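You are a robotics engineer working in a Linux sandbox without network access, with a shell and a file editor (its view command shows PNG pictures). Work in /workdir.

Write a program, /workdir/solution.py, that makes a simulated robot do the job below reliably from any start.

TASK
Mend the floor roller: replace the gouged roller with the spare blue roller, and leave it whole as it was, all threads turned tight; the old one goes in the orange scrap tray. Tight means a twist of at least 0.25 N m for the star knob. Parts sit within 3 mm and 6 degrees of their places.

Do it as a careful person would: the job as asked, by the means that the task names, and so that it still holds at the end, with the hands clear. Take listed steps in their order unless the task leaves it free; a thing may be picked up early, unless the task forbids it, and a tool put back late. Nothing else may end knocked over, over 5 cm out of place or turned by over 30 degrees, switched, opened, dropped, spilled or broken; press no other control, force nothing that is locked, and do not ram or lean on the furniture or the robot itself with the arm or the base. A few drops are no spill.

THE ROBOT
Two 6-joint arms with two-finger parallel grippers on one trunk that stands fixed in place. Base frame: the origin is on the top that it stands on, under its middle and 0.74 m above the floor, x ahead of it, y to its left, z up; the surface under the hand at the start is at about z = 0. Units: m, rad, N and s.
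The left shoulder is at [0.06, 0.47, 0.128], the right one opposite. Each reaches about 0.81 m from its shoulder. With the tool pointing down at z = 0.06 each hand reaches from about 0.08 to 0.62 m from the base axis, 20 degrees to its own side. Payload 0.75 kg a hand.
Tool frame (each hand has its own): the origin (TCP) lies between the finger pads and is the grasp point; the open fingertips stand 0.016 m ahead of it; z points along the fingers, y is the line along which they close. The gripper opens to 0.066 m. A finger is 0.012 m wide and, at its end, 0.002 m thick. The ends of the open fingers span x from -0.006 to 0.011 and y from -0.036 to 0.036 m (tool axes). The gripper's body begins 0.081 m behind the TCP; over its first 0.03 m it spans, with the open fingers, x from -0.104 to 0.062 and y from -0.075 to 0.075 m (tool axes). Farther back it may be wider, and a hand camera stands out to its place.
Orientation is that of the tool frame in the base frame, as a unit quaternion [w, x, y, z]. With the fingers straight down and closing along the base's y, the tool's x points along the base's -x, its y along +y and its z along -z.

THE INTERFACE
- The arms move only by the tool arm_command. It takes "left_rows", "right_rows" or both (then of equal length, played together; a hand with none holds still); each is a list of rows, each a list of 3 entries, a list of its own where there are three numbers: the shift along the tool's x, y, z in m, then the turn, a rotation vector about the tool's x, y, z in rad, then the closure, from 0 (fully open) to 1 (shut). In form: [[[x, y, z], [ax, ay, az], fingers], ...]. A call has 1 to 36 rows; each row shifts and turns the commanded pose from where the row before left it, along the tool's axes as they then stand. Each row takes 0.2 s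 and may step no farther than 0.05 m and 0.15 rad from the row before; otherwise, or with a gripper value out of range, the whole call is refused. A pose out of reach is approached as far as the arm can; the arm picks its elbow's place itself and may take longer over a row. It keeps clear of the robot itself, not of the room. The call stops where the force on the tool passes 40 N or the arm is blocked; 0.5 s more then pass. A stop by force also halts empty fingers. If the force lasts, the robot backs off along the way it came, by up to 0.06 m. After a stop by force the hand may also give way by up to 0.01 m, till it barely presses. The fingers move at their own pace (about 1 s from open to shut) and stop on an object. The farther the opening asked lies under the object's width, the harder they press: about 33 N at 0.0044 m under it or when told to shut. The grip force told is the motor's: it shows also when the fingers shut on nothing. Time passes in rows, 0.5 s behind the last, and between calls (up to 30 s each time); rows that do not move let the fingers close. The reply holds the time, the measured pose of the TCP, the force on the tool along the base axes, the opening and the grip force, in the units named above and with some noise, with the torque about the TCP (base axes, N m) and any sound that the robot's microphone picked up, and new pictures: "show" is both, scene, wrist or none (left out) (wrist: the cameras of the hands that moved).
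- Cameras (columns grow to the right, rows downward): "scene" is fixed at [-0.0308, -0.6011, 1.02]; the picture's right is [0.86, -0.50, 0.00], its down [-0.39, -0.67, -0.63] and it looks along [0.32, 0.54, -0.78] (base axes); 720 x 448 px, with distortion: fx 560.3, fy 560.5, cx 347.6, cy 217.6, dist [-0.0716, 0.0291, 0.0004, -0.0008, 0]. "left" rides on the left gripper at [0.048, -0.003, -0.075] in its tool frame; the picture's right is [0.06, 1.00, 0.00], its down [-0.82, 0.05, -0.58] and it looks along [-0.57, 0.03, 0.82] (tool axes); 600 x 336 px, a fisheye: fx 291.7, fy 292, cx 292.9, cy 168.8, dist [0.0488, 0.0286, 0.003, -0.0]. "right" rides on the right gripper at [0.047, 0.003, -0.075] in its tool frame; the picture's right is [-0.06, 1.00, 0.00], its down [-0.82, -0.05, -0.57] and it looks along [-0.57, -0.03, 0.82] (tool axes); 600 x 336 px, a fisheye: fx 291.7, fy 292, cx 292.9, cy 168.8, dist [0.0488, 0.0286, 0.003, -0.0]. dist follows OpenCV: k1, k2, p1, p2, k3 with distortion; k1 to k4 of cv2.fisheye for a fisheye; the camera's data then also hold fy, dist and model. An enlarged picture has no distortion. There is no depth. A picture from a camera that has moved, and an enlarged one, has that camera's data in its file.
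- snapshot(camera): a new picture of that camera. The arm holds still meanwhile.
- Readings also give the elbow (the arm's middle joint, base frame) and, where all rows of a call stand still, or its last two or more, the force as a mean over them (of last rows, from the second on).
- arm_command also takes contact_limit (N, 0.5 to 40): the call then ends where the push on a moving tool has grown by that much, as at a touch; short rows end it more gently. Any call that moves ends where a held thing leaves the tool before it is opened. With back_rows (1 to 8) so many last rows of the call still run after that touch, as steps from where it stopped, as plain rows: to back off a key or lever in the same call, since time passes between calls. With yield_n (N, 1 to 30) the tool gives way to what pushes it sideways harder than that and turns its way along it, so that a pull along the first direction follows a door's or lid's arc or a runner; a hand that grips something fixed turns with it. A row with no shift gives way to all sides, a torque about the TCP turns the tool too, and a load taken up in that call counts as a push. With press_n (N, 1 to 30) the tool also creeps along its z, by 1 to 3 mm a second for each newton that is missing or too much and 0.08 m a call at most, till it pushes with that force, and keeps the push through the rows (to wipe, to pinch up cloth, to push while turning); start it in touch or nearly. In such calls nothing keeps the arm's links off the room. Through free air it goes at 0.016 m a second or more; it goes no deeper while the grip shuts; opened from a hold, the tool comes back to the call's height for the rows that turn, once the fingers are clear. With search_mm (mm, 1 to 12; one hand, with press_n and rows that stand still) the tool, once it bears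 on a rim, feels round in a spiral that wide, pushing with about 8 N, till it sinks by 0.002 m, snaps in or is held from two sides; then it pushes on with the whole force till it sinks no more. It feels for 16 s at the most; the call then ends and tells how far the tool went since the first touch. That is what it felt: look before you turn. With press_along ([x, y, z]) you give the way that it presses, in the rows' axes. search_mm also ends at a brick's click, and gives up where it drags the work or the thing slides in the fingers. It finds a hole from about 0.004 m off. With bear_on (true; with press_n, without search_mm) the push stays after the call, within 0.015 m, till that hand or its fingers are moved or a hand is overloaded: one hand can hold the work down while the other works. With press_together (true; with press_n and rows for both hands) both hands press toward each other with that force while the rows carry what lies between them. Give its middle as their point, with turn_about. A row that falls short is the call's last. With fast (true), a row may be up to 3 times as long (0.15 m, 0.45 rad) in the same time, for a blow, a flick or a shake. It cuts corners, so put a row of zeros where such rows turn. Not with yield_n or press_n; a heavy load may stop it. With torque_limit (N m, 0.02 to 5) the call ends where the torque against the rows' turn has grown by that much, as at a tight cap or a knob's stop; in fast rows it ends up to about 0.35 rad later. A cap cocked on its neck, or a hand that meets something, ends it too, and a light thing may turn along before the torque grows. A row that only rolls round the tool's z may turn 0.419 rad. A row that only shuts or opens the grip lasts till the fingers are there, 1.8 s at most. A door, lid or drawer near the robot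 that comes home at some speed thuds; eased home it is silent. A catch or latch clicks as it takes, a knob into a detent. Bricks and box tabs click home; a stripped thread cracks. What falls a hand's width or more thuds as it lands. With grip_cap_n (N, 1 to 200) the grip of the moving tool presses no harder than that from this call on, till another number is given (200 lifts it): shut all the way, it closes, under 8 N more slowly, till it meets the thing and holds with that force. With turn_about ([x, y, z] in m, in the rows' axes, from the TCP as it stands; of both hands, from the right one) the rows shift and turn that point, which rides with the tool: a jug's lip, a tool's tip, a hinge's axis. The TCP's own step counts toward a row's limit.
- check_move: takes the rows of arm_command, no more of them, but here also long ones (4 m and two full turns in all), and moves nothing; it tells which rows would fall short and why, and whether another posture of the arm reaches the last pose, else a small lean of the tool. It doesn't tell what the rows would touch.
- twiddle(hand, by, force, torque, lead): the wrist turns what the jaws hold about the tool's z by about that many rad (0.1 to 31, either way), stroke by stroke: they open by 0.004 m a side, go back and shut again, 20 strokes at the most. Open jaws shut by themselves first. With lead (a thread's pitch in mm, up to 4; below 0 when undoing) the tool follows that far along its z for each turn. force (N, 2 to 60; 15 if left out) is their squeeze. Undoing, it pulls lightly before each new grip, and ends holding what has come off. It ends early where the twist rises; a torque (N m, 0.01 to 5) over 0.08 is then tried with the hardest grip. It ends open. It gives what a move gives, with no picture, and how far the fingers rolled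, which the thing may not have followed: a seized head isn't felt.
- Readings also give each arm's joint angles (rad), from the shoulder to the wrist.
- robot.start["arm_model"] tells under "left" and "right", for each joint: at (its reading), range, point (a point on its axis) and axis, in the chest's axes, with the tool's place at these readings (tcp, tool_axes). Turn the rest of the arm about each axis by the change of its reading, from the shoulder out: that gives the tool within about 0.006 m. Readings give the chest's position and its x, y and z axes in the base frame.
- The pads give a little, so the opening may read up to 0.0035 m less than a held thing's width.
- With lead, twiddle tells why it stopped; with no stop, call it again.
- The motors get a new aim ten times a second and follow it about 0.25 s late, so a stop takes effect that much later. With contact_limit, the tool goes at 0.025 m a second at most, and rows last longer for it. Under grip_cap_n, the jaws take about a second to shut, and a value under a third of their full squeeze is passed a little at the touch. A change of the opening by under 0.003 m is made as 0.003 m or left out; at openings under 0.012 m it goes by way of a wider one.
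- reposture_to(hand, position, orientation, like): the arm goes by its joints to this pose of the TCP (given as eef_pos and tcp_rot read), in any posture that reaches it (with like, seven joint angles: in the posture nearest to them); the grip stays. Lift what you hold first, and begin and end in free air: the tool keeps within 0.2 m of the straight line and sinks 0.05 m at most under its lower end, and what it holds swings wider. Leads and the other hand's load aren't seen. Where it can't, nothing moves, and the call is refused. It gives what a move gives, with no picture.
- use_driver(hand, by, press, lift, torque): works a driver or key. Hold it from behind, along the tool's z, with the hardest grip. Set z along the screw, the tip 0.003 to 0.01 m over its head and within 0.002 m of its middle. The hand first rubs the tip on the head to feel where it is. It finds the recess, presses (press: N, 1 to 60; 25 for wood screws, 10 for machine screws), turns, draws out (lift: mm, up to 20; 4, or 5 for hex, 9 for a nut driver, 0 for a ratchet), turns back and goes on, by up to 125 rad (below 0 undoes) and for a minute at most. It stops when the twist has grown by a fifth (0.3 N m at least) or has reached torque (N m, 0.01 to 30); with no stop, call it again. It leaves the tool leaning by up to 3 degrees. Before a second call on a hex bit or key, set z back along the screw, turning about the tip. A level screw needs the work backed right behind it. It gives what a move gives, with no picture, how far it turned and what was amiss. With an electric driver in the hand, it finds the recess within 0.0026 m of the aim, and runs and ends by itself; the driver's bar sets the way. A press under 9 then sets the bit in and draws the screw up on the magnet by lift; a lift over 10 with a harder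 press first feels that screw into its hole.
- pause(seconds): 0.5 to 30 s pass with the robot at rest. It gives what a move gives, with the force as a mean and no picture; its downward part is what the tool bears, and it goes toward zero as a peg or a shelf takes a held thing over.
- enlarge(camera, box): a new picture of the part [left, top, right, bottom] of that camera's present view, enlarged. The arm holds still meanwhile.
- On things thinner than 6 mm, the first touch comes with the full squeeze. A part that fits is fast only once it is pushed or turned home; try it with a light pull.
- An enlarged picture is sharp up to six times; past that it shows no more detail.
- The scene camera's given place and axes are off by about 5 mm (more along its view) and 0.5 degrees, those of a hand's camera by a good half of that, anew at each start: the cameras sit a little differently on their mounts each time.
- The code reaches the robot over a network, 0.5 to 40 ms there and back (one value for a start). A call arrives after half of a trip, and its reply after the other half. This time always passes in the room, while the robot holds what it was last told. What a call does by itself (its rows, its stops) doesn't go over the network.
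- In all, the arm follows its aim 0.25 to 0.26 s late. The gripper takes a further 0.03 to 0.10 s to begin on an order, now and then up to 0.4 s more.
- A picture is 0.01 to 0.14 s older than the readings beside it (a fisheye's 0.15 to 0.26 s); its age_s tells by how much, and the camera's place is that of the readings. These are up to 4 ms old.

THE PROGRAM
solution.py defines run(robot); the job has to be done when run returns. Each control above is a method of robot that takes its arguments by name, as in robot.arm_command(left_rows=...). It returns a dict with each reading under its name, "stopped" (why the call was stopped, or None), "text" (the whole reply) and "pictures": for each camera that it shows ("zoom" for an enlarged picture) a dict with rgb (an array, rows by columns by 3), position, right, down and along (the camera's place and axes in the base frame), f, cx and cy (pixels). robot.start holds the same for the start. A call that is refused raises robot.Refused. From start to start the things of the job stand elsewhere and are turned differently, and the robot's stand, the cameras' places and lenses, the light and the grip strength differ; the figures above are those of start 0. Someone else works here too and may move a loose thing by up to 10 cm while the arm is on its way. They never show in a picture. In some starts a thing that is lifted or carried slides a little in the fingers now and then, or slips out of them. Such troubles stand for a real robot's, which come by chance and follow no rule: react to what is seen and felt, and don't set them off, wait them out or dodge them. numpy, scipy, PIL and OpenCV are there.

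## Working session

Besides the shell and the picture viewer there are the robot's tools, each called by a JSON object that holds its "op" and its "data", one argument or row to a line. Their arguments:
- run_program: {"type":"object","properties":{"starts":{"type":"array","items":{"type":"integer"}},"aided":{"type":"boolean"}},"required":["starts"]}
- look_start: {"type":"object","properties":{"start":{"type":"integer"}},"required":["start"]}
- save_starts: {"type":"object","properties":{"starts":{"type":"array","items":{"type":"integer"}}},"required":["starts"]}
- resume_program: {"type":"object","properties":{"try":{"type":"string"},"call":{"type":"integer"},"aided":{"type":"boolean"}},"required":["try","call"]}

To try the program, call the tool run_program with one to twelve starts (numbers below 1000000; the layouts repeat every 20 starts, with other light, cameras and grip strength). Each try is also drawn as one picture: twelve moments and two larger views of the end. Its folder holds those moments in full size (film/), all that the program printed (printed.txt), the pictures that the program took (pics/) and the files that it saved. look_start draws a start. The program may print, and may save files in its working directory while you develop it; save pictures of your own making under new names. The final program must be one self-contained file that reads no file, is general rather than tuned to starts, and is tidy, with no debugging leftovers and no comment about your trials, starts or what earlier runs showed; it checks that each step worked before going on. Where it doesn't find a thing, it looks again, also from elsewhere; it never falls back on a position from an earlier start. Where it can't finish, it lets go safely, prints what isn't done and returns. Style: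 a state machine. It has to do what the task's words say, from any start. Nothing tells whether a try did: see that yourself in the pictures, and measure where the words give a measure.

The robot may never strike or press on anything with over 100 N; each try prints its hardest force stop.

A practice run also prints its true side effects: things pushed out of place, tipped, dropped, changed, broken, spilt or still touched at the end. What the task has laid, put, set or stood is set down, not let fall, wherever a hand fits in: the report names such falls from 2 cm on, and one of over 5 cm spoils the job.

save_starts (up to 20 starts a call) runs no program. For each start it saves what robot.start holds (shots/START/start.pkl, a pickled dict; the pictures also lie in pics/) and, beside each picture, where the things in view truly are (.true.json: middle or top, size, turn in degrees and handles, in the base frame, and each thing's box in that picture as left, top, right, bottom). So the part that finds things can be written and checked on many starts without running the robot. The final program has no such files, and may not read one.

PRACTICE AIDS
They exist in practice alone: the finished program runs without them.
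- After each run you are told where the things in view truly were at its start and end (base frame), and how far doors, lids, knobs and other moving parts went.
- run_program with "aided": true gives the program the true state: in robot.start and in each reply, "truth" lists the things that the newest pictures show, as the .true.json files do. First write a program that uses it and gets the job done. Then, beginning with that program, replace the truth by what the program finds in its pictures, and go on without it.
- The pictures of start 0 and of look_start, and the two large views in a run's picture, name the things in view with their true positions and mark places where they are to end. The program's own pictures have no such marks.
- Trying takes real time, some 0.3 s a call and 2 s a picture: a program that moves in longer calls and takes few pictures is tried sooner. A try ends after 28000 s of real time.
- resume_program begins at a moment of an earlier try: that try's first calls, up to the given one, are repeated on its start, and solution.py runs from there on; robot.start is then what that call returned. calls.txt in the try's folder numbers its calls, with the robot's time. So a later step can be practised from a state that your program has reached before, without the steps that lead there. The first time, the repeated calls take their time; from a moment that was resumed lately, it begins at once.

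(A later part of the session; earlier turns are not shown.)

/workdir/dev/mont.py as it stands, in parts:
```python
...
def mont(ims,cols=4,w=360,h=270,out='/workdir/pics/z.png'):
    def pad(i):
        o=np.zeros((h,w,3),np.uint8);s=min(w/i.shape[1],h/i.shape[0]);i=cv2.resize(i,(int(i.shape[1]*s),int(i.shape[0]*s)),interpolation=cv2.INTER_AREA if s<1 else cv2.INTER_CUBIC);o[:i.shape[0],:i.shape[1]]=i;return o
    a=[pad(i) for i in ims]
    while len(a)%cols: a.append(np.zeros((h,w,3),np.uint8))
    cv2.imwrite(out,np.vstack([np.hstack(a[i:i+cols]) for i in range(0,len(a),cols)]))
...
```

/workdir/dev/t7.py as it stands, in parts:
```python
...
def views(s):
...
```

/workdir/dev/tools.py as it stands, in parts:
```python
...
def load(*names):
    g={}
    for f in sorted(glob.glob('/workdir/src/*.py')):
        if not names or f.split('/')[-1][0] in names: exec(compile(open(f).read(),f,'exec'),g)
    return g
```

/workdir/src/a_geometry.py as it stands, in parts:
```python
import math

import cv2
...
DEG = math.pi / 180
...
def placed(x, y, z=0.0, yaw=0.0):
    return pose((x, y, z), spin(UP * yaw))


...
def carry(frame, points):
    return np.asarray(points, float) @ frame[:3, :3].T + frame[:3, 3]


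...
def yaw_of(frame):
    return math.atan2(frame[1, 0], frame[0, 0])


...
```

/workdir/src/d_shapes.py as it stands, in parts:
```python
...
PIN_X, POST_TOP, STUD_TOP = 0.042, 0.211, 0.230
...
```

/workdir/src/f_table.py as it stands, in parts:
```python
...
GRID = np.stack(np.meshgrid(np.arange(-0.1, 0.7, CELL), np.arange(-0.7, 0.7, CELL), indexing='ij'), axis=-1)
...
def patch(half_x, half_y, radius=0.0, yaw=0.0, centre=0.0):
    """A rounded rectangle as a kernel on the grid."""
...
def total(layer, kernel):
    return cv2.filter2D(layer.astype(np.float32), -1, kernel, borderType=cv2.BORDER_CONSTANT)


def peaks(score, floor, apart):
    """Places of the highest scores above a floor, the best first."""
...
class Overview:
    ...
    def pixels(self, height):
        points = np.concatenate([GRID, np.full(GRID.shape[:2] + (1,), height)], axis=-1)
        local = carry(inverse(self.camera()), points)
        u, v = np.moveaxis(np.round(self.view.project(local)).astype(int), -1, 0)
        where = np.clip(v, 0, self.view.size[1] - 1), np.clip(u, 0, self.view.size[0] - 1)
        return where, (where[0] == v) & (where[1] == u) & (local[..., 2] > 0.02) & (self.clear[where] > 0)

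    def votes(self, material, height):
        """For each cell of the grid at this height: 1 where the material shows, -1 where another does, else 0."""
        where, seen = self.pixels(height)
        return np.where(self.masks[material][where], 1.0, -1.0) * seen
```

```bash
cd /workdir && cat src/c_kinematics.py src/d_shapes.py src/e_arm.py src/f_table.py
```

```text
# ---------------------------------------------------------------- the arm's joints

class Chain:
    """An arm's six joints: base turn, shoulder, elbow, forearm roll, wrist bend, hand roll."""

    def __init__(self, start, name):
        model = start['arm_model'][name]
        point = np.array(model['point']) + start['chest position']
        self.side = 1 if point[1, 1] > 0 else -1
        self.shoulder = point[1]
        self.limits = np.array(model['range'])[[0, 1, 3, 4, 5, 6]]
        self.upper = float(np.linalg.norm(point[3] - point[1]))
        self.fore = float(np.linalg.norm(point[5] - point[3]))
        self.hand = float(np.linalg.norm(np.array(model['tcp']) + start['chest position'] - point[5]))
        self.crook = math.acos((point[3, 2] - point[1, 2]) / self.upper) * self._leaning(point, model) - model['at'][1]

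    @staticmethod
    def _leaning(point, model):
        return np.sign(np.cross(model['axis'][1], UP) @ (point[3] - point[1]))

    def frames(self, q):
        """Tool pose, and a point on and the direction of each joint's axis."""
        def about_y(a):
            return np.array([[math.cos(a), 0, math.sin(a)], [0, 1, 0], [-math.sin(a), 0, math.cos(a)]])

        def about_z(a):
            return np.array([[math.cos(a), -math.sin(a), 0], [math.sin(a), math.cos(a), 0], [0, 0, 1]])

        turn = about_z(-self.side * q[0])
        elbow = self.shoulder + self.upper * (turn @ about_y(q[1] + self.crook))[:, 2]
        forearm = turn @ about_y(q[1] + q[2]) @ about_z(-self.side * q[3])
        wrist = elbow + self.fore * forearm[:, 2]
        tool = forearm @ about_y(q[4]) @ about_z(-self.side * q[5])
        points = np.array([self.shoulder, self.shoulder, elbow, wrist, wrist, wrist])
        axes = np.array([-self.side * UP, turn[:, 1], turn[:, 1], -self.side * forearm[:, 2], forearm[:, 1],
                         -self.side * tool[:, 2]])
        return pose(wrist + self.hand * tool[:, 2], tool), points, axes

    def forward(self, q):
        return self.frames(q)[0]

    def jacobian(self, q):
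        """Twist of the tool, in its own axes, by each joint."""
        tool, points, axes = self.frames(q)
        return np.vstack([(np.cross(axes, tool[:3, 3] - points) @ tool[:3, :3]).T, (axes @ tool[:3, :3]).T])

    def solve(self, tool, near=None):
        """Joint angles with the elbow up and the wrist bent forward; None where the pose is too far off."""
        way = tool[:3, 3] - self.hand * tool[:3, 2] - self.shoulder
        span = np.linalg.norm(way)
        if not 0.05 < span < self.upper + self.fore:
            return None
        base = -self.side * math.atan2(way[1], way[0])
        lift = math.acos((self.upper ** 2 + span ** 2 - self.fore ** 2) / (2 * self.upper * span))
        bend = math.pi - math.acos((self.upper ** 2 + self.fore ** 2 - span ** 2) / (2 * self.upper * self.fore))
        q = np.array([base, math.acos(way[2] / span) - lift - self.crook, bend + self.crook, 0, 0, 0])
        rest = self.forward(q)[:3, :3].T @ tool[:3, :3]
        q[3] = -self.side * math.atan2(rest[1, 2], rest[0, 2])
        q[4] = math.acos(np.clip(rest[2, 2], -1, 1))
        q[5] = -self.side * math.atan2(rest[2, 1], -rest[2, 0])
        if near is not None:
            q[3::2] = near[3::2] + wrap(q[3::2] - near[3::2])
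        return q

    def room(self, q):
        """How far (rad) a posture is from the joints' ends and from a straight elbow or wrist."""
        return min((q - self.limits[:, 0]).min(), (self.limits[:, 1] - q).min(), q[2] - self.crook, q[4] - 0.1)


# ---------------------------------------------------------------- the shapes of the work (m)

def knob_ring(z, inset=0.0):
    a = np.linspace(0, 2 * math.pi, 48, endpoint=False)
    radius = 0.0188 + 0.0012 * np.cos(6 * a) - inset
    return np.column_stack([radius * np.cos(a), radius * np.sin(a), np.full(48, z)])


def lying(points, z):
    """Turns an upright cylinder so that it lies along x at height z."""
    return points[:, ::-1] + [0, 0, z]


def moved(shape, frame, seen=True):
    """A copy of a shape at another place; one that is not seen only hides."""
    return [Solid(carry(frame, s.corners), s.look if seen else None, s.creases) if isinstance(s, Solid)
            else Mark(carry(frame, s.corners), s.look if seen else None) for s in shape]


PIN_X, POST_TOP, STUD_TOP = 0.042, 0.211, 0.230

# Loose parts have their origin under the middle of the hole that takes the axle.
ROLLER = [Solid(cylinder(0.025, 0, 0.058, 0.002), 'blue'), Mark(ring(0.0068, 0.058, count=24), 'dark')]
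SPACER = [Solid(cylinder(0.019, 0, 0.008, 0.0005), 'bright'), Mark(ring(0.0068, 0.008, count=24), 'any')]
PLATE = [Solid(block((-0.016, 0.058), (-0.016, 0.016), (0, 0.008)), 'any', True),
         Mark(ring(0.0046, 0.008, 0.0, count=24), 'any'), Mark(ring(0.0046, 0.008, PIN_X, count=24), 'any')]
KNOB = [Solid(np.vstack([knob_ring(0.0114, 0.0027), knob_ring(0.0141), knob_ring(0.0253), knob_ring(0.028, 0.0027)]), 'any'),
        Solid(cylinder(0.0097, 0, 0.014, count=24), 'any')]

# The roller's frame in its wooden jig: origin on the table under the axle, x along the handle.
FRAME = [Solid(block((-0.045, 0.2), (-0.05, 0.05), (0, 0.0116)), 'bright', True),
         Solid(block((-0.028, 0.05), (-0.029, 0.029), (0.011, 0.019))),
         Solid(block((0.038, 0.075), (-0.03, 0.03), (0.011, 0.052))),
         Solid(block((0.1597, 0.1803), (-0.029, 0.029), (0.011, 0.104))),
         Solid(block((0.16, 0.18), (0.0115, 0.03), (0.011, 0.1284)), 'bright', True),
         Solid(block((0.16, 0.18), (-0.03, -0.0115), (0.011, 0.1284)), 'bright', True),
         Solid(lying(cylinder(0.011, 0.05, 0.22, count=24), 0.115), 'any'),
         Solid(lying(cylinder(0.018, 0.2, 0.315, count=16), 0.115)),
         Solid(block((0.034, 0.0577), (-0.0157, 0.0157), (0.012, POST_TOP)), 'any', True),
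         Solid(cylinder(0.004, 0.21, 0.221, 0.001, PIN_X, 24), 'any'),
         Solid(cylinder(0.006, 0.02, POST_TOP, 0.001, count=24), 'any'),
         Solid(cylinder(0.004, 0.209, STUD_TOP, 0.001, count=24), 'any'),
         Solid(cylinder(0.025, 0.02, 0.078, 0.002), 'blue'),
         Solid(cylinder(0.019, 0.078, 0.086, 0.0005), 'bright')]


def finger_shape(opening):
    """The two fingers in the tool's axes: the pointed ends, and the thick roots that only hide."""
    end = np.vstack([block((0.0086, -0.0011), (0, 0.0027), (0.016,)), block((0.0196, -0.0213), (0.0056, 0.0276), (-0.04,))])
    root = np.array([[x, y, z] for y in (0.003, 0.05)
                     for x, z in ((0.023, -0.03), (0.032, -0.045), (0.032, -0.07), (-0.03, -0.07), (-0.019, -0.035))])
    return [Solid((corners + [0, opening / 2, 0]) * [1, side, 1], look)
            for side in (1, -1) for corners, look in ((end, 'any'), (root, None))]


# ---------------------------------------------------------------- an arm

OPEN = 0.066


class Setback(Exception):
    """A step did not work out; the job is taken up again from a fresh look."""


def tool_axes(heading, tilt):
    """The tool leaning by `tilt` from straight down toward `heading`, with its camera on the upper side."""
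    z = np.array([math.sin(tilt) * math.cos(heading), math.sin(tilt) * math.sin(heading), -math.cos(tilt)])
    y = np.array([math.sin(heading), -math.cos(heading), 0.0])
    return np.column_stack([np.cross(y, z), y, z])


def line(a, b, step, turn=0.1, about=(0, 0, 0)):
    """Poses from a (left out) to b, along which the tool's point `about` goes straight."""
    begin, end = carry(a, about), carry(b, about)
    twist = spin_vector(a[:3, :3].T @ b[:3, :3])
    count = max(1, math.ceil(max(np.linalg.norm(end - begin) / step, np.linalg.norm(twist) / turn)))
    return [pose(begin + (end - begin) * s, a[:3, :3] @ spin(twist * s)) @ pose(-np.asarray(about, float))
            for s in np.arange(1, count + 1) / count]


class Arm:
    """Drives one arm to true poses, allowing for the errors of its readings and for the friction of its joints.

    `errors` holds the joints' zero errors, their passing play, and a twist of the camera on its mount."""

    BAND = np.array([3.5, 9.5, 6.0, 2.0, 2.2, 1.6]) * 1e-3
    PLAY = np.array([0.08, 0.1, 0.1, 0.2, 0.15, 0.2]) * DEG

    def __init__(self, robot, name):
        self.robot, self.name = robot, name
        self.chain = Chain(robot.start, name)
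        self.take(robot.start)
        self.command = self.read.copy()
        self.aim = self.q.copy()
        self.bias, self.band, self.way = np.zeros(6), self.BAND.copy(), np.zeros(6)
        self.width = OPEN
        self.lens = View(robot.start['pictures'][name])
        self.told_mount = inverse(self.read) @ self.lens.told
        self.errors = np.zeros(18)
        self.seen_at = self.q.copy()

    def take(self, reply):
        w, x, y, z = reply[self.name + '_tcp_rot']
        self.read = pose(reply[self.name + '_eef_pos'], Rotation.from_quat([x, y, z, w]).as_matrix())
        q = np.array(reply[self.name + '_joint angles'])[[0, 1, 3, 4, 5, 6]]
        weight = np.array([10.0, 10, 10, 1, 1, 1])
        slopes = self.chain.jacobian(q) * weight[:, None]
        miss = difference(self.chain.forward(q), self.read) * weight
        self.q = q + np.linalg.solve(slopes.T @ slopes + np.eye(6), slopes.T @ miss)
        self.opening = reply[self.name + '_opening']
        self.squeeze = reply[self.name + '_gripper_force']
        self.force = np.array(reply[self.name + '_contact_force'])
        self.moment = np.array(reply[self.name + '_moment'])
        self.reply = reply

    @property
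    def offsets(self):
        return self.errors[:6] + self.errors[6:12]

    @property
    def tool(self):
        return self.chain.forward(self.q + self.offsets)

    @property
    def mount(self):
        return self.told_mount @ nudge(self.errors[12:])

    @property
    def camera(self):
        return self.tool @ self.mount

    def posture(self, tool, near=None):
        """The joint readings at which the tool truly has this pose."""
        q = self.chain.solve(tool, near)
        return None if q is None else q - self.offsets

    def play(self, aims, rest=0, **options):
        """Sends joint aims as rows, where a number in their place sets the fingers' opening."""
        rows, still = [], [0.0, 0.0, 0.0]
        for aim in aims:
            if np.isscalar(aim):
                self.width = float(np.clip(aim, 0, OPEN))
                rows.append([still, still, 1 - self.width / OPEN])
                continue
            for target in line(self.command, self.chain.forward(aim), 0.045, 0.4 if options.get('fast') else 0.145):
                step = difference(self.command, target)
                rows.append([step[:3].tolist(), step[3:].tolist(), 1 - self.width / OPEN])
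                self.command = target
            self.aim = aim
        rows += [[still, still, 1 - self.width / OPEN]] * rest
        for first in range(0, len(rows), 36):
            self.take(self.robot.arm_command(**{self.name + '_rows': rows[first:first + 36]}, **options))
            if self.reply['stopped'] or 'out of reach' in self.reply['text']:
                self.aim, self.command = self.q.copy(), self.read.copy()
                return self.reply['stopped'] or 'out of reach'
        return None

    def drive(self, postures, rest=0, **options):
        """Goes through postures, with each joint's aim ahead of it by the lead that overcomes its friction."""
        aims, last = [], self.q
        self.way = np.zeros(6)
        lead = np.clip(self.aim - self.q, self.bias - self.band, self.bias + self.band)
        for q in postures:
            if not np.isscalar(q):
                going = np.abs(q - last) > 0.0006
                self.way = np.where(going, np.sign(q - last), self.way)
                lead = np.where(going, self.bias + self.way * self.band, lead)
                last = np.where(going, q, last)
            aims.append(q if np.isscalar(q) else last + lead)
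        return self.play(aims, rest, **options)

    def learn(self):
        """Notes the leads at which the joints have come to rest in free air."""
        surprise = (self.aim - self.q - self.bias - self.way * self.band) * np.abs(self.way)
        self.bias += 0.45 * surprise
        self.band = np.clip(self.band + 0.1 * surprise * self.way, 0.5 * self.BAND, 1.6 * self.BAND)

    def postures(self, poses):
        out = [self.q]
        for tool in poses:
            out.append(self.posture(tool, out[-1]))
            if out[-1] is None or self.chain.room(out[-1]) < 0.03:
                raise Setback('a pose is out of the %s arm\'s reach' % self.name)
        return out[1:]

    def move(self, target, step=0.02, turn=0.1, rest=0, free=True, **options):
        """Moves the tool straight to a pose."""
        stopped = self.drive(self.postures(line(self.tool, target, step, turn)), rest, **options)
        if stopped:
            raise Setback('the %s arm was stopped: %s' % (self.name, stopped))
        if free:
            self.learn()

    def settle(self, target, within=0.5 * MM, point=(0, 0, 0), tries=8):
        """Corrects the pose in small steps until the tool's `point` is where the target has it."""
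        for _ in range(tries):
            miss = difference(self.tool @ pose(point), target @ pose(point))
            askew = np.linalg.norm(miss[3:]) > 0.6 * DEG
            if np.linalg.norm(miss[:3]) < within and not askew:
                break
            slopes = adjoint(pose(-np.asarray(point, float))) @ self.chain.jacobian(self.q + self.offsets)
            weight = np.array([1, 1, 1, 0.1, 0.1, 0.1])
            best = None
            for joints in ([0, 1, 2, 3, 4, 5],) if askew else ([0], [1], [2], [0, 1], [0, 2], [1, 2], [0, 1, 2]):
                weight[3:] = 0.1 if askew else 0.0
                step = np.zeros(6)
                rows = slopes[:, joints] * weight[:, None]
                step[joints] = np.linalg.solve(rows.T @ rows + 1e-5 * np.eye(len(joints)), rows.T @ (miss * weight))
                cost = np.linalg.norm((miss - slopes @ step) * weight) + 0.15 * MM * len(joints)
                if best is None or cost < best[0]:
                    best = cost, step
            self.drive([self.q + best[1]])
            self.learn()

    def grip(self, width, **options):
        """Sets the fingers' opening."""
        self.play([width], **options)


# ---------------------------------------------------------------- what is known of arms and jig

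class Calibration:
    """A Kalman filter over both arms' errors and the jig's place (x, y, z, yaw)."""

    def __init__(self, arms):
        self.arms = arms
        self.place = np.zeros(4)
        arm = np.concatenate([np.array([1.0, 0.6, 0.7, 2.5, 2.0, 2.0]) * DEG, Arm.PLAY, [2.2 * MM] * 3, [0.2 * DEG] * 3])
        self.covariance = np.diag(np.concatenate([arm, arm, [0.02, 0.02, 1 * MM, 5 * DEG]]) ** 2)

    @property
    def jig(self):
        return placed(*self.place)

    def state(self):
        return np.concatenate([arm.errors for arm in self.arms] + [self.place])

    def adopt(self, state):
        self.arms[0].errors, self.arms[1].errors, self.place = np.split(state.copy(), [18, 36])

    def age(self, arm):
        """The joints' play changes as the arm moves."""
        keep = math.exp(-0.05 - np.linalg.norm(arm.q - arm.seen_at) / 0.6)
        part = np.arange(6, 12) + 18 * self.arms.index(arm)
        arm.errors[6:12] *= keep
        self.covariance[part] *= keep
        self.covariance[:, part] *= keep
        self.covariance[part, part] += (1 - keep ** 2) * Arm.PLAY ** 2
        arm.seen_at = arm.q.copy()

    def slopes(self, predict):
        """A predicted frame, and its twist by each number of the state."""
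        state, frame, out = self.state(), predict(), np.zeros((6, 40))
        for index in range(40):
            self.adopt(state + 1e-6 * (np.arange(40) == index))
            out[:, index] = difference(frame, predict()) / 1e-6
        self.adopt(state)
        return frame, out

    def expect(self, predict):
        frame, slopes = self.slopes(predict)
        return frame, slopes @ self.covariance @ slopes.T

    def update(self, predict, fit, floor):
        noise = np.linalg.inv(fit.information + np.eye(6)) + floor
        before = self.state()
        for _ in range(3):
            frame, slopes = self.slopes(predict)
            gain = self.covariance @ slopes.T @ np.linalg.inv(slopes @ self.covariance @ slopes.T + noise)
            self.adopt(before + gain @ (difference(frame, fit.frame) + slopes @ (self.state() - before)))
        self.covariance -= gain @ slopes @ self.covariance
        self.covariance = (self.covariance + self.covariance.T) / 2


# ---------------------------------------------------------------- the table from above

CELL = 0.005
GRID = np.stack(np.meshgrid(np.arange(-0.1, 0.7, CELL), np.arange(-0.7, 0.7, CELL), indexing='ij'), axis=-1)
MIDDLE = (np.abs(GRID[..., 0] - 0.2) < 0.25) & (np.abs(GRID[..., 1]) < 0.35)


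def cell_of(points):
    index = np.round((np.asarray(points)[..., :2] - GRID[0, 0]) / CELL).astype(int)
    return tuple(np.moveaxis(np.clip(index, 0, np.array(GRID.shape[:2]) - 1), -1, 0))


def patch(half_x, half_y, radius=0.0, yaw=0.0, centre=0.0):
    """A rounded rectangle as a kernel on the grid."""
    size = math.ceil((math.hypot(half_x + abs(centre), half_y) + radius) / CELL)
    x, y = np.mgrid[-size:size + 1, -size:size + 1] * CELL
    along, across = x * math.cos(yaw) + y * math.sin(yaw) - centre, y * math.cos(yaw) - x * math.sin(yaw)
    gap = np.hypot(np.maximum(np.abs(along) - half_x, 0), np.maximum(np.abs(across) - half_y, 0))
    return (gap <= radius + 1e-6).astype(np.float32)


def total(layer, kernel):
    return cv2.filter2D(layer.astype(np.float32), -1, kernel, borderType=cv2.BORDER_CONSTANT)


def peaks(score, floor, apart):
    """Places of the highest scores above a floor, the best first."""
    score = score.copy()
    while score.max() > floor:
        place = GRID[np.unravel_index(score.argmax(), score.shape)]
        yield place
        score[np.linalg.norm(GRID - place, axis=-1) < apart] = floor


class Overview:
    """A picture whose pixels are sorted by material. `covers` lists (shape, frame in the camera's axes, margin)
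    for what rides with the camera; `camera` is a function that gives the camera's pose."""

    def __init__(self, view, camera, covers=()):
        self.view, self.camera = view, camera
        pixels = np.stack(np.meshgrid(*(np.arange(0, n, 4) for n in view.size)), axis=-1)
        far = view.rays(pixels).reshape(-1, 3) * 0.3
        clear = np.ones(len(far), bool)
        for shape, frame, margin in covers:
            back = inverse(frame)
            for solid in shape:
                clear &= ~solid.hides(back[:3, 3], carry(back, far), margin)
        self.clear = cv2.resize(clear.reshape(pixels.shape[:2]).astype(np.uint8), tuple(view.size.tolist()))
        where, seen = self.pixels(0.0)
        table = np.median(view.log[where][seen & MIDDLE], axis=0) if (seen & MIDDLE).any() else 0.0
        red, green, blue = np.moveaxis(view.log - table, -1, 0)
        self.masks = {'bare': (np.abs(red - blue) < 0.2) & (np.abs(red - green) < 0.1) & (green > -0.6) & (green < 0.3),
                      'blue': (blue - red > 0.75) & (blue - green > 0.35),
                      'orange': (red - blue > 0.4) & (red - green > 0.15),
                      'wood': (green > 0.15) & (green - blue > 0.05) & (red - green < 0.0)}

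    def pixels(self, height):
        points = np.concatenate([GRID, np.full(GRID.shape[:2] + (1,), height)], axis=-1)
        local = carry(inverse(self.camera()), points)
        u, v = np.moveaxis(np.round(self.view.project(local)).astype(int), -1, 0)
        where = np.clip(v, 0, self.view.size[1] - 1), np.clip(u, 0, self.view.size[0] - 1)
        return where, (where[0] == v) & (where[1] == u) & (local[..., 2] > 0.02) & (self.clear[where] > 0)

    def votes(self, material, height):
        """For each cell of the grid at this height: 1 where the material shows, -1 where another does, else 0."""
        where, seen = self.pixels(height)
        return np.where(self.masks[material][where], 1.0, -1.0) * seen
```

```bash
cd /workdir && cat dev/x_common.py dev/x4.py dev/x5.py dev/t7.py dev/debug.py dev/tools.py dev/mont.py dev/build.sh
```

```text
def take_look(arm, points, margin=12):
    uv = arm.lens.project(carry(inverse(arm.camera), points))
    lo, hi = np.clip(uv.min(0) - margin, 0, arm.lens.size - 40), np.clip(uv.max(0) + margin, 40, arm.lens.size)
    v = View(arm.robot.enlarge(camera=arm.name, box=[int(v) for v in (*lo, *hi)])['pictures']['zoom'])
    return v
def fingers_of(arm): return (finger_shape(arm.opening), inverse(arm.mount), 1.0 * MM)
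def see_fingers(cal, arm):
    F = finger_shape(arm.opening)
    v = take_look(arm, carry(arm.tool, F[0].corners[:4].tolist() + F[2].corners[:4].tolist() + [[-0.015, 0, -0.02]]), 25)
    pred = lambda: inverse(arm.mount)
    fr, cov = cal.expect(pred)
    f = locate(v, F, fr, cov * 2 + spread(.3 * MM, .05 * DEG))
    cal.update(pred, f, spread(.2 * MM, .1 * DEG))
    log('mount', (arm.errors[12:15] * 1e3).round(2), (arm.errors[15:] / DEG).round(2), np.sqrt(np.diag(cal.covariance))[12:18] * 1e3)
def see_jig(cal, arm, shape, others=()):
    cal.age(arm)
    v = take_look(arm, carry(cal.jig, np.vstack([block((-.045, .2), (-.05, .05), (0,)), block((-.025, .058), (-.025, .025), (.23,))])))
    pred = lambda: inverse(arm.camera) @ cal.jig
    fr, cov = cal.expect(pred)
    f = locate(v, shape, fr, cov * 2 + spread(1 * MM, .2 * DEG), [fingers_of(arm)] + list(others))
    cal.update(pred, f, adjoint(pose((0,0,.2))) @ spread(.15 * MM, .05 * DEG) @ adjoint(pose((0,0,.2))).T)
    log('cal', (arm.errors[:6] / DEG).round(2), (arm.errors[6:12] / DEG).round(2), (arm.errors[12:15] * 1e3).round(1), cal.place)
    return v
def swing(arm, T):
    q = arm.posture(T); n = int(np.ceil(np.abs(q - arm.q).max() / 0.1))
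    arm.drive([arm.q + (q - arm.q) * s for s in np.arange(1, n + 1) / n], 1)
def at(p, h, t): return pose(p, tool_axes(h * DEG, t * DEG))
def begin(robot):
    L, R = Arm(robot, 'left'), Arm(robot, 'right'); cal = Calibration([L, R])
    T = {t['name']: t for t in robot.start['truth']}
    A = np.array(T['gouged roller']['centre']) * [1, 1, 0]; cal.place[:2] = A[:2]
    return L, R, cal, A, T
def stack(n, knob=True):
    S = list(FRAME)
    for sh, z in ((ROLLER, .086), (SPACER, .144), (ROLLER, .152), (PLATE, .211))[:n]: S += moved(sh, placed(0, 0, z))
    if knob: S += moved(KNOB, placed(0, 0, .219), False)
    return S
def see_part(arm, shape, prior, cov, others=()):
    pts = np.vstack([s.corners for s in shape])
    v = take_look(arm, carry(prior, pts), 25)
    f = locate(v, shape, inverse(arm.camera) @ prior, cov, [fingers_of(arm)] + list(others))
    return arm.camera @ f.frame, f
def show(tag, J, P):
    d = inverse(J) @ P
    log(tag, (d[:3, 3] * 1e3).round(1), 'axis', (d[:2, 2] / DEG).round(1), 'yaw %.1f' % (yaw_of(d) / DEG))
def sync(arm, T):
    q = arm.posture(T); C = arm.chain.forward(q); x, y, z, w = Rotation.from_matrix(C[:3, :3]).as_quat()
    arm.take(arm.robot.reposture_to(hand=arm.name, position=C[:3, 3].tolist(), orientation=[w, x, y, z], like=np.insert(q, 2, 0).tolist()))
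    arm.command, arm.aim = C, q; rep(arm, 'sync', T)
def run(robot):
    L, R, cal, A, T = begin(robot)
    S = stack(4)
    sync(L, at(A + [-.04, .03, .33], -30, 40))
    see_fingers(cal, L); see_jig(cal, L, S)
    rad = math.atan2(A[1] - .47, A[0] - .06) / DEG
    tg = at(A + [-.02, .03, .29], rad + 90, 30); L.move(tg, .03, .14, rest=2); rep(L, 'moved', tg); see_jig(cal, L, S)
    H = .0225
    for lean, sweep in ((0, 300), (7, 180), (15, 120)):
        qs = [L.posture(cal.jig @ at((0, 0, z + H), rad + 180 + h, -lean)) for h in np.linspace(-sweep / 2 - 20, sweep / 2 + 20, 7) for z in (.219, .24)]
        if all(q is not None and L.chain.room(q) > .06 for q in qs): break
    log('lean', lean, sweep)
    tg = at(A + [0, 0, .27], rad + 180, -20); L.move(tg, .03, .14, rest=2); rep(L, 'moved', tg); see_jig(cal, L, S)
    J = cal.jig; z = .219
    K, f = see_part(L, KNOB, J @ placed(0, 0, z), spread(1.5 * MM, [1 * DEG, 1 * DEG, 5 * DEG])); show('knob', J, K)
    P = lambda h, z: J @ at((0, 0, z + H), h, -lean)
    h0 = rad + 180 - sweep / 2; h0 = 60 * round(h0 / 60) if abs(60 * round(h0 / 60) - h0) < 20 else h0; h1 = h0 + sweep
    def arc(a, b, z0, z1, step=17):
        n = math.ceil(abs(b - a) / step)
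        return [P(a + (b - a) * s, z0 + (z1 - z0) * s) for s in np.arange(1, n + 1) / n]
    def go(items, **kw):
        qs, last = [], L.q
        for it in items:
            if np.isscalar(it): qs.append(it)
            else:
                last = L.posture(it, last); assert L.chain.room(last) > .02; qs.append(last)
        return L.drive(qs, **kw)
    L.grip(.05)
    L.move(P(rad + 180, z), .008); assert not go(arc(rad + 180, h0, z, z), fast=True); rep(L, 'ready', P(h0, z))
    rise = 1.25 * MM * sweep / 360
    for i in range(36):
        assert not go([0.0] + arc(h0, h1, z, z + rise + .006), fast=True, rest=1); z += rise; rep(L, 'turned %.1f' % (z * 1e3), P(h1, z))
        if L.tool[2, 3] - P(h1, z)[2, 3] > .004 and z > .224:
            go([P(h1, z + .012)], rest=1); rep(L, 'pulled', P(h1, z))
            if L.tool[2, 3] - P(h1, z)[2, 3] > .009: log('OFF', i); break
        assert not go([P(h1, z), P(h1, z), .05] + arc(h1, h0, z, z), fast=True); rep(L, 'back', P(h0, z))
        if i % 3 == 0:
            K, f = see_part(L, KNOB, J @ placed(0, 0, z), spread(1.5 * MM, [1 * DEG, 1 * DEG, 15 * DEG])); show('knob %.1f' % (z * 1e3), J, K)
            assert f.score > .35
    go(arc(h1, h1 - 60 * round(sweep / 120), z + .02, z + .02), fast=True, rest=2); hm = h1 - 60 * round(sweep / 120)
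    hold = inverse(P(h1, z)) @ J @ placed(0, 0, z, h1 * DEG)
    K, f = see_part(L, KNOB, L.tool @ hold, spread(2.5 * MM, [3 * DEG, 3 * DEG, 15 * DEG])); log('hold', difference(hold, inverse(L.tool) @ K)); hold = inverse(L.tool) @ K
    take_look(L, carry(J, block((-.016, .016), (-.016, .016), (.219, .245))))
    see_jig(cal, L, stack(4, False), [(KNOB, inverse(L.camera) @ K, 1 * MM)]); J = cal.jig
    rep(L, 'end'); _pickle.dump((cal.state(), L.command, L.aim, L.bias, L.band, L.told_mount, hold, lean, sweep, h0, hm, z), open('state.pkl', 'wb'))
def run(robot):
    L, R = Arm(robot, 'left'), Arm(robot, 'right'); D = []
    def lookout(arm, b, r=.33, z=.37):
        a = -arm.chain.side * b * DEG
        return pose((.06 + r * math.cos(a), arm.chain.shoulder[1] + r * math.sin(a), z), tool_axes(a + arm.chain.side * 70 * DEG, 35 * DEG))
    for arm in (L, R):
        if abs(arm.tool[1, 3]) < .4: swing(arm, lookout(arm, 10))
    for arm in (L, R):
        for b in (70, 40):
            swing(arm, lookout(arm, b)); arm.play([], 2)
            p = robot.snapshot(camera=arm.name)
            D.append(dict(arm=arm.name, q=arm.q, aim=arm.aim, pic=p['pictures'][arm.name], truth=p.get('truth'), keys=list(p)))
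        swing(arm, lookout(arm, 10))
    p = robot.snapshot(camera='scene'); D.append(dict(arm='scene', pic=p['pictures']['scene'], truth=p.get('truth')))
    _pickle.dump((robot.start, D), open('D.pkl', 'wb'))
import sys;sys.path.insert(0,'dev')
from tools import *
import numpy as np
np.set_printoptions(suppress=True,linewidth=220,precision=3)
g=load();globals().update(g)
def views(s):
    st,D=pickle.load(open('runs/011_start%d/D.pkl'%s,'rb'));out=[]
    for d in D:
        v=View(d['pic'])
        if d['arm']=='scene': out.append(Overview(v,lambda v=v:v.told))
        else:
            w,x,y,z=st[d['arm']+'_tcp_rot'];m=inverse(pose(st[d['arm']+'_eef_pos'],Rotation.from_quat([x,y,z,w]).as_matrix()))@View(st['pictures'][d['arm']]).told
            out.append(Overview(v,lambda v=v:v.told,[(finger_shape(.066),inverse(m),.004)]))
    return out
if __name__=='__main__':
  ims=[]
  for s in (24,28,30,31,32,35):
    t=time.time();V=views(s);print(time.time()-t)
    for o in V:
        im=np.zeros(o.view.rgb.shape,np.uint8)+60
        for k,c in (('bare',(0,120,0)),('blue',(255,0,0)),('orange',(0,120,255)),('wood',(150,255,255))): im[o.masks[k]]=c
        im[o.clear==0]//=3
        ims.append(im)
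  mont(ims,5,400,230)


# ---- development hooks
import pickle as _pickle, time as _time
_LOG=open('log.txt','w',buffering=1);_N=[0];_CALLS=[0]
np.set_printoptions(suppress=True,linewidth=220,precision=4)
def log(*a): print('[%d]'%_CALLS[0],*a,file=_LOG)
class _Spy:
    def __init__(s,r): s._r=r;s.start=r.start;s.Refused=r.Refused
    def __getattr__(s,k):
        f=getattr(s._r,k)
        def g(**kw):
            _CALLS[0]+=1
            r=f(**kw)
            extra=[l for l in r['text'].split('\n') if not l.startswith(('left_','right_','chest','t:','left joints','right joints')) and 'times; it has' not in l]
            if extra or r['stopped']: log('   reply',k,r.get('t'),r['stopped'],extra)
            return r
        return g
def _draw(view,items,gamma=0.7):
    im=np.ascontiguousarray((255*(view.rgb[:,:,::-1]/255.)**gamma).astype(np.uint8))
    for shape,frame,others in items:
        o=Outline(view,shape,frame,others)
        if len(o.points)==0: continue
        px,n,_=o.lay(frame);off,st=o.match(px,n,1.2)
        for p,d,s in zip(px,off,st):
            cv2.circle(im,tuple(int(round(v*16)) for v in p),16,(0,255,0) if abs(d)<1.2 and s>0.4 else (0,0,255),-1,cv2.LINE_AA,4)
    return im
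_locate=locate
def locate(view,shape,prior,covariance,others=(),**kw):
    f=_locate(view,shape,prior,covariance,others,**kw);_N[0]+=1
    name=next((k for k,v in globals().items() if v is shape),'shape%d'%len(shape))
    d=difference(prior,f.frame)
    log('   fit',_N[0],name,'score %.2f n %d'%(f.score,f.count),'moved',(d[:3]*1e3).round(1),(d[3:]/DEG).round(1))
    im=_draw(view,[(shape,f.frame,others)]);cv2.putText(im,'%d c%d %s %.2f'%(_N[0],_CALLS[0],name,f.score),(5,20),0,0.7,(0,255,255),2)
    cv2.imwrite('fit%03d.jpg'%_N[0],im,[1,85])
    return f
def rep(a,tag='',target=None,point=(0,0,0)):
    T=a.tool;s=''
    if target is not None: s='miss %s %s'%(((carry(T,point)-carry(target,point))*1e3).round(1),(spin_vector(T[:3,:3]@target[:3,:3].T)/DEG).round(1))
    log(tag,a.name,'t',a.reply['t'],'tcp',(T[:3,3]*1e3).round(1),s,'lead',((a.aim-a.q)*1e3).round(0),'F',a.force,'M',a.moment,'w %.1f g %.0f'%(a.opening*1e3,a.squeeze))
_run=run
def run(robot):
    t=_time.time()
    try: _run(_Spy(robot))
    except Exception as e:
        import traceback; log(traceback.format_exc()); print('CRASH',repr(e)[:200],[(f.name,f.lineno) for f in traceback.extract_tb(e.__traceback__)][-3:])
    finally: print('real %.0f s, calls %d'%(_time.time()-t,_CALLS[0]))
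import sys,pickle,glob,json,time
sys.path.insert(0,'/workdir/dev')
from mont import mont
def load(*names):
    g={}
    for f in sorted(glob.glob('/workdir/src/*.py')):
        if not names or f.split('/')[-1][0] in names: exec(compile(open(f).read(),f,'exec'),g)
    return g
import cv2,numpy as np,sys,glob
def mont(ims,cols=4,w=360,h=270,out='/workdir/pics/z.png'):
    def pad(i):
        o=np.zeros((h,w,3),np.uint8);s=min(w/i.shape[1],h/i.shape[0]);i=cv2.resize(i,(int(i.shape[1]*s),int(i.shape[0]*s)),interpolation=cv2.INTER_AREA if s<1 else cv2.INTER_CUBIC);o[:i.shape[0],:i.shape[1]]=i;return o
    a=[pad(i) for i in ims]
    while len(a)%cols: a.append(np.zeros((h,w,3),np.uint8))
    cv2.imwrite(out,np.vstack([np.hstack(a[i:i+cols]) for i in range(0,len(a),cols)]))
if __name__=='__main__':
    cols,w,h=map(int,sys.argv[1:4])
    mont([cv2.imread(f) for f in sys.argv[4:]],cols,w,h)
#!/bin/bash
# build.sh [extra main file] : dev build ; build.sh final : clean build
cd /workdir
if [ "$1" = final ]; then cat src/*.py > solution.py
elif [ -n "$1" ]; then cat src/*.py "$@" dev/debug.py > solution.py
else cat src/*.py dev/debug.py > solution.py; fi
python3 -m py_compile solution.py && wc -l solution.py
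```

View /workdir/start0/pics/000_scene.png

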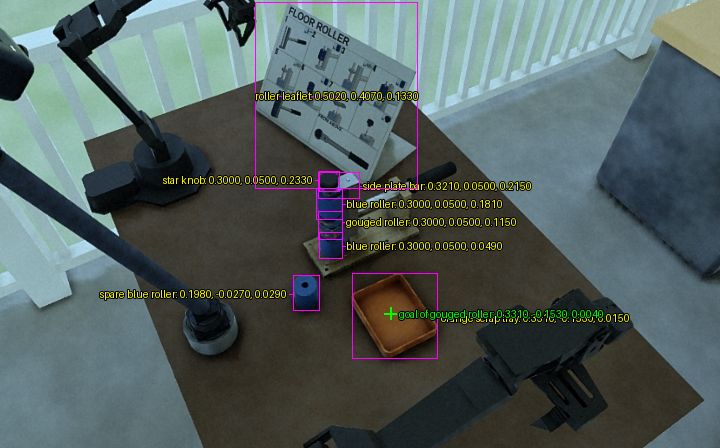

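```bash
cd /workdir && python3 - <<'E'
s=open('src/f_table.py').read()
s=s.replace("""                      'orange': (red - blue > 0.4) & (red - green > 0.15),
                      'wood': (green > 0.15) & (green - blue > 0.05) & (red - green < 0.0)}""","""                      'orange': (red - blue > 0.4) & (red - green > 0.15)}""")
s=s[:s.index("    def votes(self")]
s+='''    def shows(self, material, height):
        """The cells of the grid that, at this height, lie in line with the material."""
        where, seen = self.pixels(height)
        return self.masks[material][where] & seen


def likeness(view, material, heights, kernel):
    """From -1 to 1, how much each cell looks like the middle of a thing with this footprint."""
    hits = np.mean([view.shows(material, z) * 1.0 - view.shows('bare', z) for z in heights], axis=0)
    return total(hits, kernel / kernel.sum())


def bare_table(views, height=0.0):
    return np.any([view.shows('bare', height) for view in views], axis=0)


def find_stacks(views):
    """Likely places (x, y, yaw) of the jig by the first view; the others, whose aim is less sure, lend support."""
    scores = [likeness(view, 'blue', (0.025, 0.05, 0.075, 0.16, 0.18, 0.2), patch(0, 0, 0.02)) for view in views]
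    score = scores[0] + sum(cv2.dilate(s, patch(0, 0, 0.04).astype(np.uint8)) for s in scores[1:]) * 0.5
    yaws = np.arange(-180, 180, 3) * DEG
    body = [(x, y, 0.006) for x in np.arange(-0.04, 0.2, 0.01) for y in (-0.045, -0.02, 0.02, 0.045)]
    body += [(x, y, 0.115) for x in np.arange(0.06, 0.31, 0.01) for y in (-0.008, 0.008)]
    beside = [(x, y, 0.0) for x in np.arange(0.03, 0.2, 0.01) for y in (-0.07, 0.07)]
    for place in itertools.islice(peaks(score * (scores[0] > 0), 0.2, 0.05), 3):
        fits = np.zeros(len(yaws))
        for view, own in zip(views, scores):
            near = np.where(np.linalg.norm(GRID - place, axis=-1) < 0.05, own, 0)
            for x, y in itertools.islice(peaks(near, 0.3, 0.05), 1):
                for points, weight in ((body, -1.0), (beside, 0.3)):
                    where, seen = view.sight(np.array([carry(placed(x, y, 0, yaw), points) for yaw in yaws]))
                    fits += weight * np.mean(view.masks['bare'][where] & seen, axis=1) - 0.1 * np.mean(~seen, axis=1)
        yield place[0], place[1], yaws[fits.argmax()]


def find_tray(views):
    """The tray's frame, or None."""
    orange = sum(view.shows('orange', 0.02) * 1.0 - view.shows('bare', 0.02) for view in views)
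    orange = np.clip(orange, -1, 2)
    best = 0.5, None
    for yaw in np.arange(0, 180, 7.5) * DEG:
        kernel = patch(*TRAY_HALF, yaw=yaw)
        score = total(orange, kernel / kernel.sum())
        if score.max() > best[0]:
            best = score.max(), placed(*GRID[score > score.max() - 0.02].mean(axis=0), 0, yaw)
    return best[1]


def find_rollers(views):
    """Likely places of rollers on the table."""
    score = sum(likeness(view, 'blue', (0.01, 0.03, 0.05), patch(0, 0, 0.02)) for view in views)
    return peaks(score * (total(bare_table(views, 0.03), patch(0, 0, 0.01)) < 10), 0.4, 0.05)


def relief(views):
    """How high each cell may be built up: to the first height at which some view sees the bare table past it."""
    heights, closed = np.zeros(GRID.shape[:2]), np.ones(GRID.shape[:2], bool)
    for z in np.arange(0, 0.26, 0.03):
        closed &= ~bare_table(views, z)
        heights[closed] = z + 0.03
    return cv2.morphologyEx(heights, cv2.MORPH_OPEN, np.ones((3, 3), np.uint8))
'''
s=s.replace('''    def pixels(self, height):
        points = np.concatenate([GRID, np.full(GRID.shape[:2] + (1,), height)], axis=-1)
        local''','''    def pixels(self, height):
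        return self.sight(np.concatenate([GRID, np.full(GRID.shape[:2] + (1,), height)], axis=-1))

    def sight(self, points):
        """The pixels of points, and which of them are in sight."""
        local''')
open('src/f_table.py','w').write(s)
s=open('src/a_geometry.py').read()
s=s.replace("import math\n","import itertools\nimport math\n",1)
open('src/a_geometry.py','w').write(s)
s=open('src/d_shapes.py').read()
s=s.replace("PIN_X, POST_TOP, STUD_TOP = 0.042, 0.211, 0.230\n","PIN_X, POST_TOP, STUD_TOP = 0.042, 0.211, 0.230\nTRAY_HALF, TRAY_FLOOR, TRAY_RIM = (0.075, 0.06), 0.004, 0.03\n")
open('src/d_shapes.py','w').write(s)
E
cat > dev/t8.py <<'E'
from t7 import *
ims=[]
def truth(st): return {t['name']:t for t in st['truth']} if 'truth' in st else None
for s in (24,28,30,31,32,35):
    V=views(s);T={t['name']:t for t in json.load(open(glob.glob('shots/%d/pics/*scene.true.json'%(s-20))[0]))} if 0 else None
    t=time.time()
    o=[V[4],V[0],V[2]]
    print(s,'stack',[np.round([x,y,a/DEG],3).tolist() for x,y,a in find_stacks(o)],'R',[np.round([x,y,a/DEG],3).tolist() for x,y,a in find_stacks([V[2],V[4]])][:1],'%.1f'%(time.time()-t))
    tr=find_tray(V);print('   tray',tr[:2,3],yaw_of(tr)/DEG,'rollers',[p.round(3).tolist() for p in find_rollers(V)])
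    h=relief(V);ims.append(cv2.applyColorMap((h[::-1,::-1]*900).astype(np.uint8),cv2.COLORMAP_JET))
mont(ims,3,560,320)
E
python3 dev/t8.py; ls shots/4 shots/4/pics; python3 -c "
import json,glob
for k in range(20):
    f=glob.glob('shots/%d/pics/*scene*.true.json'%k)[0];d=json.load(open(f));d=d if isinstance(d,list) else d.get('things',d)
    if k==0: print(d[0])
    T={t['name']:t for t in d}
    print(k,[(n[:6],[round(v,3) for v in T[n]['centre']]) for n in ('gouged roller','spare blue roller','orange scrap tray') if n in T])
"
```

```text
24 stack [[0.28, 0.0, 3.0], [0.33, 0.01, 3.0], [0.17, -0.07, 33.0]] R [[0.305, -0.025, 48.0]] 0.6
   tray [ 0.255 -0.292] 45.0 rollers [[0.205, -0.065], [0.305, -0.01], [0.48, 0.1], [0.36, 0.025], [0.52, 0.13]]
28 stack [[0.15, 0.01, -69.0], [0.14, -0.075, -54.0], [0.18, -0.03, -72.0]] R [[0.14, -0.115, -54.0]] 0.4
   tray [ 0.247 -0.277] 97.5 rollers [[0.14, -0.095], [0.15, -0.005], [0.365, 0.445], [0.63, 0.095]]
30 stack [[0.195, 0.09, 45.0], [0.24, 0.115, 42.0], [0.155, 0.06, 42.0]] R [[0.17, -0.07, 63.0]] 0.5
   tray [ 0.273 -0.182] 97.5 rollers [[0.17, -0.05], [0.19, 0.11], [0.6, 0.375], [0.65, 0.39], [0.68, 0.43]]
31 stack [[0.22, 0.025, -42.0], [0.285, -0.015, -45.0], [0.265, 0.135, -27.0]] R [[0.25, -0.01, -42.0]] 0.5
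   tray [ 0.318 -0.132] 97.5 rollers [[0.315, 0.1], [0.24, 0.0], [0.655, -0.305], [0.685, -0.265], [0.285, -0.025], [0.695, -0.335], [0.62, 0.22], [0.315, -0.065]]
32 stack [[0.235, 0.095, 75.0], [0.28, 0.12, 72.0], [0.195, 0.065, 66.0]] R [[0.265, 0.09, 75.0]] 0.6
   tray [ 0.332 -0.074] 82.5 rollers [[0.135, -0.125], [0.24, 0.075], [0.3, 0.255], [0.675, 0.4], [0.35, 0.255], [0.28, 0.115], [0.31, 0.305], [0.605, 0.345]]
35 stack [[0.29, 0.045, 54.0], [0.315, 0.09, 51.0], [0.365, 0.095, 57.0]] R [[0.3, 0.04, 54.0]] 0.6
   tray [ 0.218 -0.155] 165.0 rollers [[0.33, 0.065], [0.36, 0.105], [0.4, 0.14], [0.61, 0.36], [0.64, 0.4], [0.675, 0.44], [0.59, 0.305], [0.33, 0.15], [0.29, 0.095], [0.69, 0.39], [0.535, 0.265], [0.26, 0.025], [0.66, 0.35], [0.445, 0.17], [0.56, 0.345]]
shots/4:
pics
start.pkl

shots/4/pics:
000_left.json
000_left.png
000_left.true.json
000_right.json
000_right.png
000_right.true.json
000_scene.json
000_scene.png
000_scene.true.json
{'name': 'blue roller', 'centre': [0.3, 0.05, 0.049], 'size': [0.05, 0.048, 0.058], 'yaw': -90.0, 'tilt': 0, 'foot_top_z': [0.02, 0.078], 'box': [319, 232, 342, 258]}
0 [('gouged', [0.3, 0.05, 0.115]), ('spare ', [0.198, -0.027, 0.029]), ('orange', [0.331, -0.153, 0.015])]
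1 [('gouged', [0.25, 0.1, 0.115]), ('spare ', [0.285, -0.016, 0.029]), ('orange', [0.241, -0.163, 0.015])]
2 [('gouged', [0.3, 0.1, 0.115]), ('spare ', [0.346, -0.012, 0.029])]
3 [('gouged', [0.2, 0.0, 0.115]), ('spare ', [0.194, -0.098, 0.029]), ('orange', [0.3, -0.27, 0.015])]
4 [('gouged', [0.3, 0.0, 0.115]), ('spare ', [0.199, -0.067, 0.029]), ('orange', [0.253, -0.28, 0.015])]
5 [('gouged', [0.3, 0.05, 0.115]), ('spare ', [0.114, -0.067, 0.029]), ('orange', [0.4, -0.22, 0.015])]
6 [('gouged', [0.25, 0.05, 0.115]), ('spare ', [0.185, -0.089, 0.029]), ('orange', [0.35, -0.22, 0.015])]
7 [('gouged', [0.3, 0.05, 0.115]), ('spare ', [0.298, -0.054, 0.029]), ('orange', [0.4, -0.22, 0.015])]
8 [('gouged', [0.15, 0.0, 0.115]), ('spare ', [0.14, -0.09, 0.029]), ('orange', [0.25, -0.27, 0.015])]
9 [('gouged', [0.25, 0.1, 0.115]), ('spare ', [0.175, -0.038, 0.029]), ('orange', [0.35, -0.17, 0.015])]
10 [('gouged', [0.2, 0.1, 0.115]), ('spare ', [0.205, -0.027, 0.029]), ('orange', [0.3, -0.17, 0.015])]
11 [('gouged', [0.25, 0.0, 0.115]), ('spare ', [0.329, 0.091, 0.029]), ('orange', [0.318, -0.135, 0.015])]
12 [('gouged', [0.25, 0.1, 0.115]), ('spare ', [0.129, -0.132, 0.029]), ('orange', [0.323, -0.071, 0.015])]
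13 [('gouged', [0.25, 0.05, 0.115]), ('spare ', [0.277, -0.048, 0.029]), ('orange', [0.294, -0.187, 0.015])]
14 [('gouged', [0.25, 0.1, 0.115]), ('spare ', [0.132, -0.152, 0.029]), ('orange', [0.35, -0.17, 0.015])]
15 [('gouged', [0.3, 0.05, 0.115]), ('spare ', [0.336, 0.148, 0.029]), ('orange', [0.217, -0.165, 0.015])]
16 [('gouged', [0.25, 0.1, 0.115]), ('spare ', [0.31, -0.02, 0.029]), ('orange', [0.35, -0.17, 0.015])]
17 [('gouged', [0.25, 0.1, 0.115]), ('spare ', [0.17, -0.171, 0.029]), ('orange', [0.297, -0.09, 0.015])]
18 [('gouged', [0.15, 0.0, 0.115]), ('spare ', [0.144, -0.123, 0.029]), ('orange', [0.25, -0.27, 0.015])]
19 [('gouged', [0.25, 0.1, 0.115]), ('spare ', [0.291, -0.032, 0.029]), ('orange', [0.35, -0.17, 0.015])]
```

View /workdir/pics/z.png

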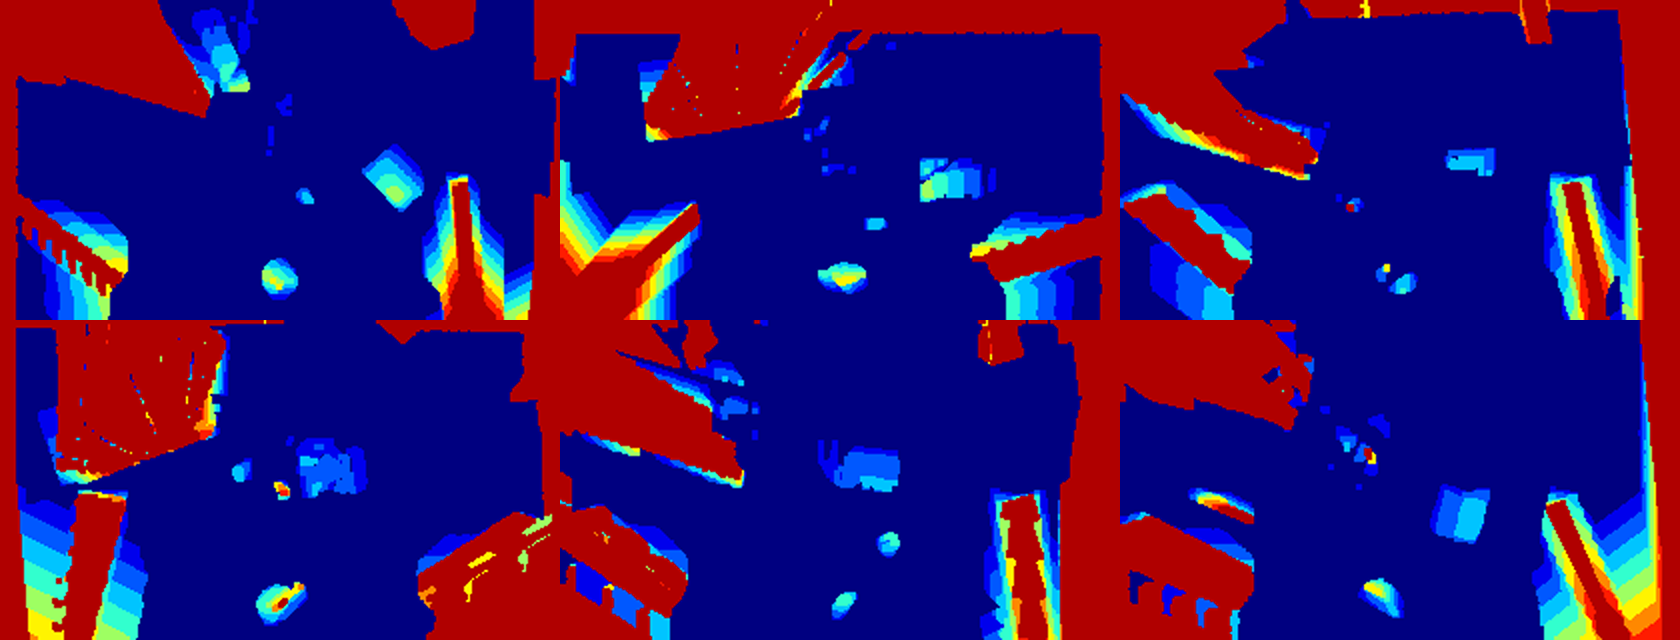

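```bash
cd /workdir && python3 -c "
import json,glob
o=[]
for k in range(20):
    d=json.load(open(glob.glob('shots/%d/pics/*scene*.true.json'%k)[0]));d=d if isinstance(d,list) else d.get('things',d)
    T={t['name']:t for t in d}
    if 'side plate bar' in T: o.append((k,[round(a-b,3) for a,b in zip(T['side plate bar']['centre'],T['gouged roller']['centre'])][:2]))
print(o)
"
cat > /tmp/a.py <<'E'
import sys;sys.path.insert(0,'/workdir/dev')
from t7 import *
ims=[]
for s in (30,35):
    V=views(s)
    for o in (V[4],V[0],V[2]): ims.append(o.view.rgb[:,:,::-1])
    for o in (V[4],V[0],V[2]): ims.append(np.dstack([o.masks['bare']*255]*3).astype(np.uint8))
mont(ims,3,480,280)
E
python3 /tmp/a.py
```

```text
[(0, [0.021, 0.0]), (1, [0.021, 0.0]), (2, [0.021, 0.0]), (3, [0.021, 0.0]), (4, [0.021, 0.0]), (5, [0.021, 0.0]), (6, [0.021, 0.0]), (7, [0.021, 0.0]), (8, [0.021, 0.0]), (9, [0.021, 0.0]), (10, [0.021, 0.0]), (11, [0.021, 0.0]), (12, [0.021, 0.0]), (13, [0.021, 0.0]), (14, [0.021, 0.0]), (15, [0.021, 0.0]), (16, [0.021, 0.0]), (17, [0.021, 0.0]), (18, [0.021, 0.0]), (19, [0.021, 0.0])]
```

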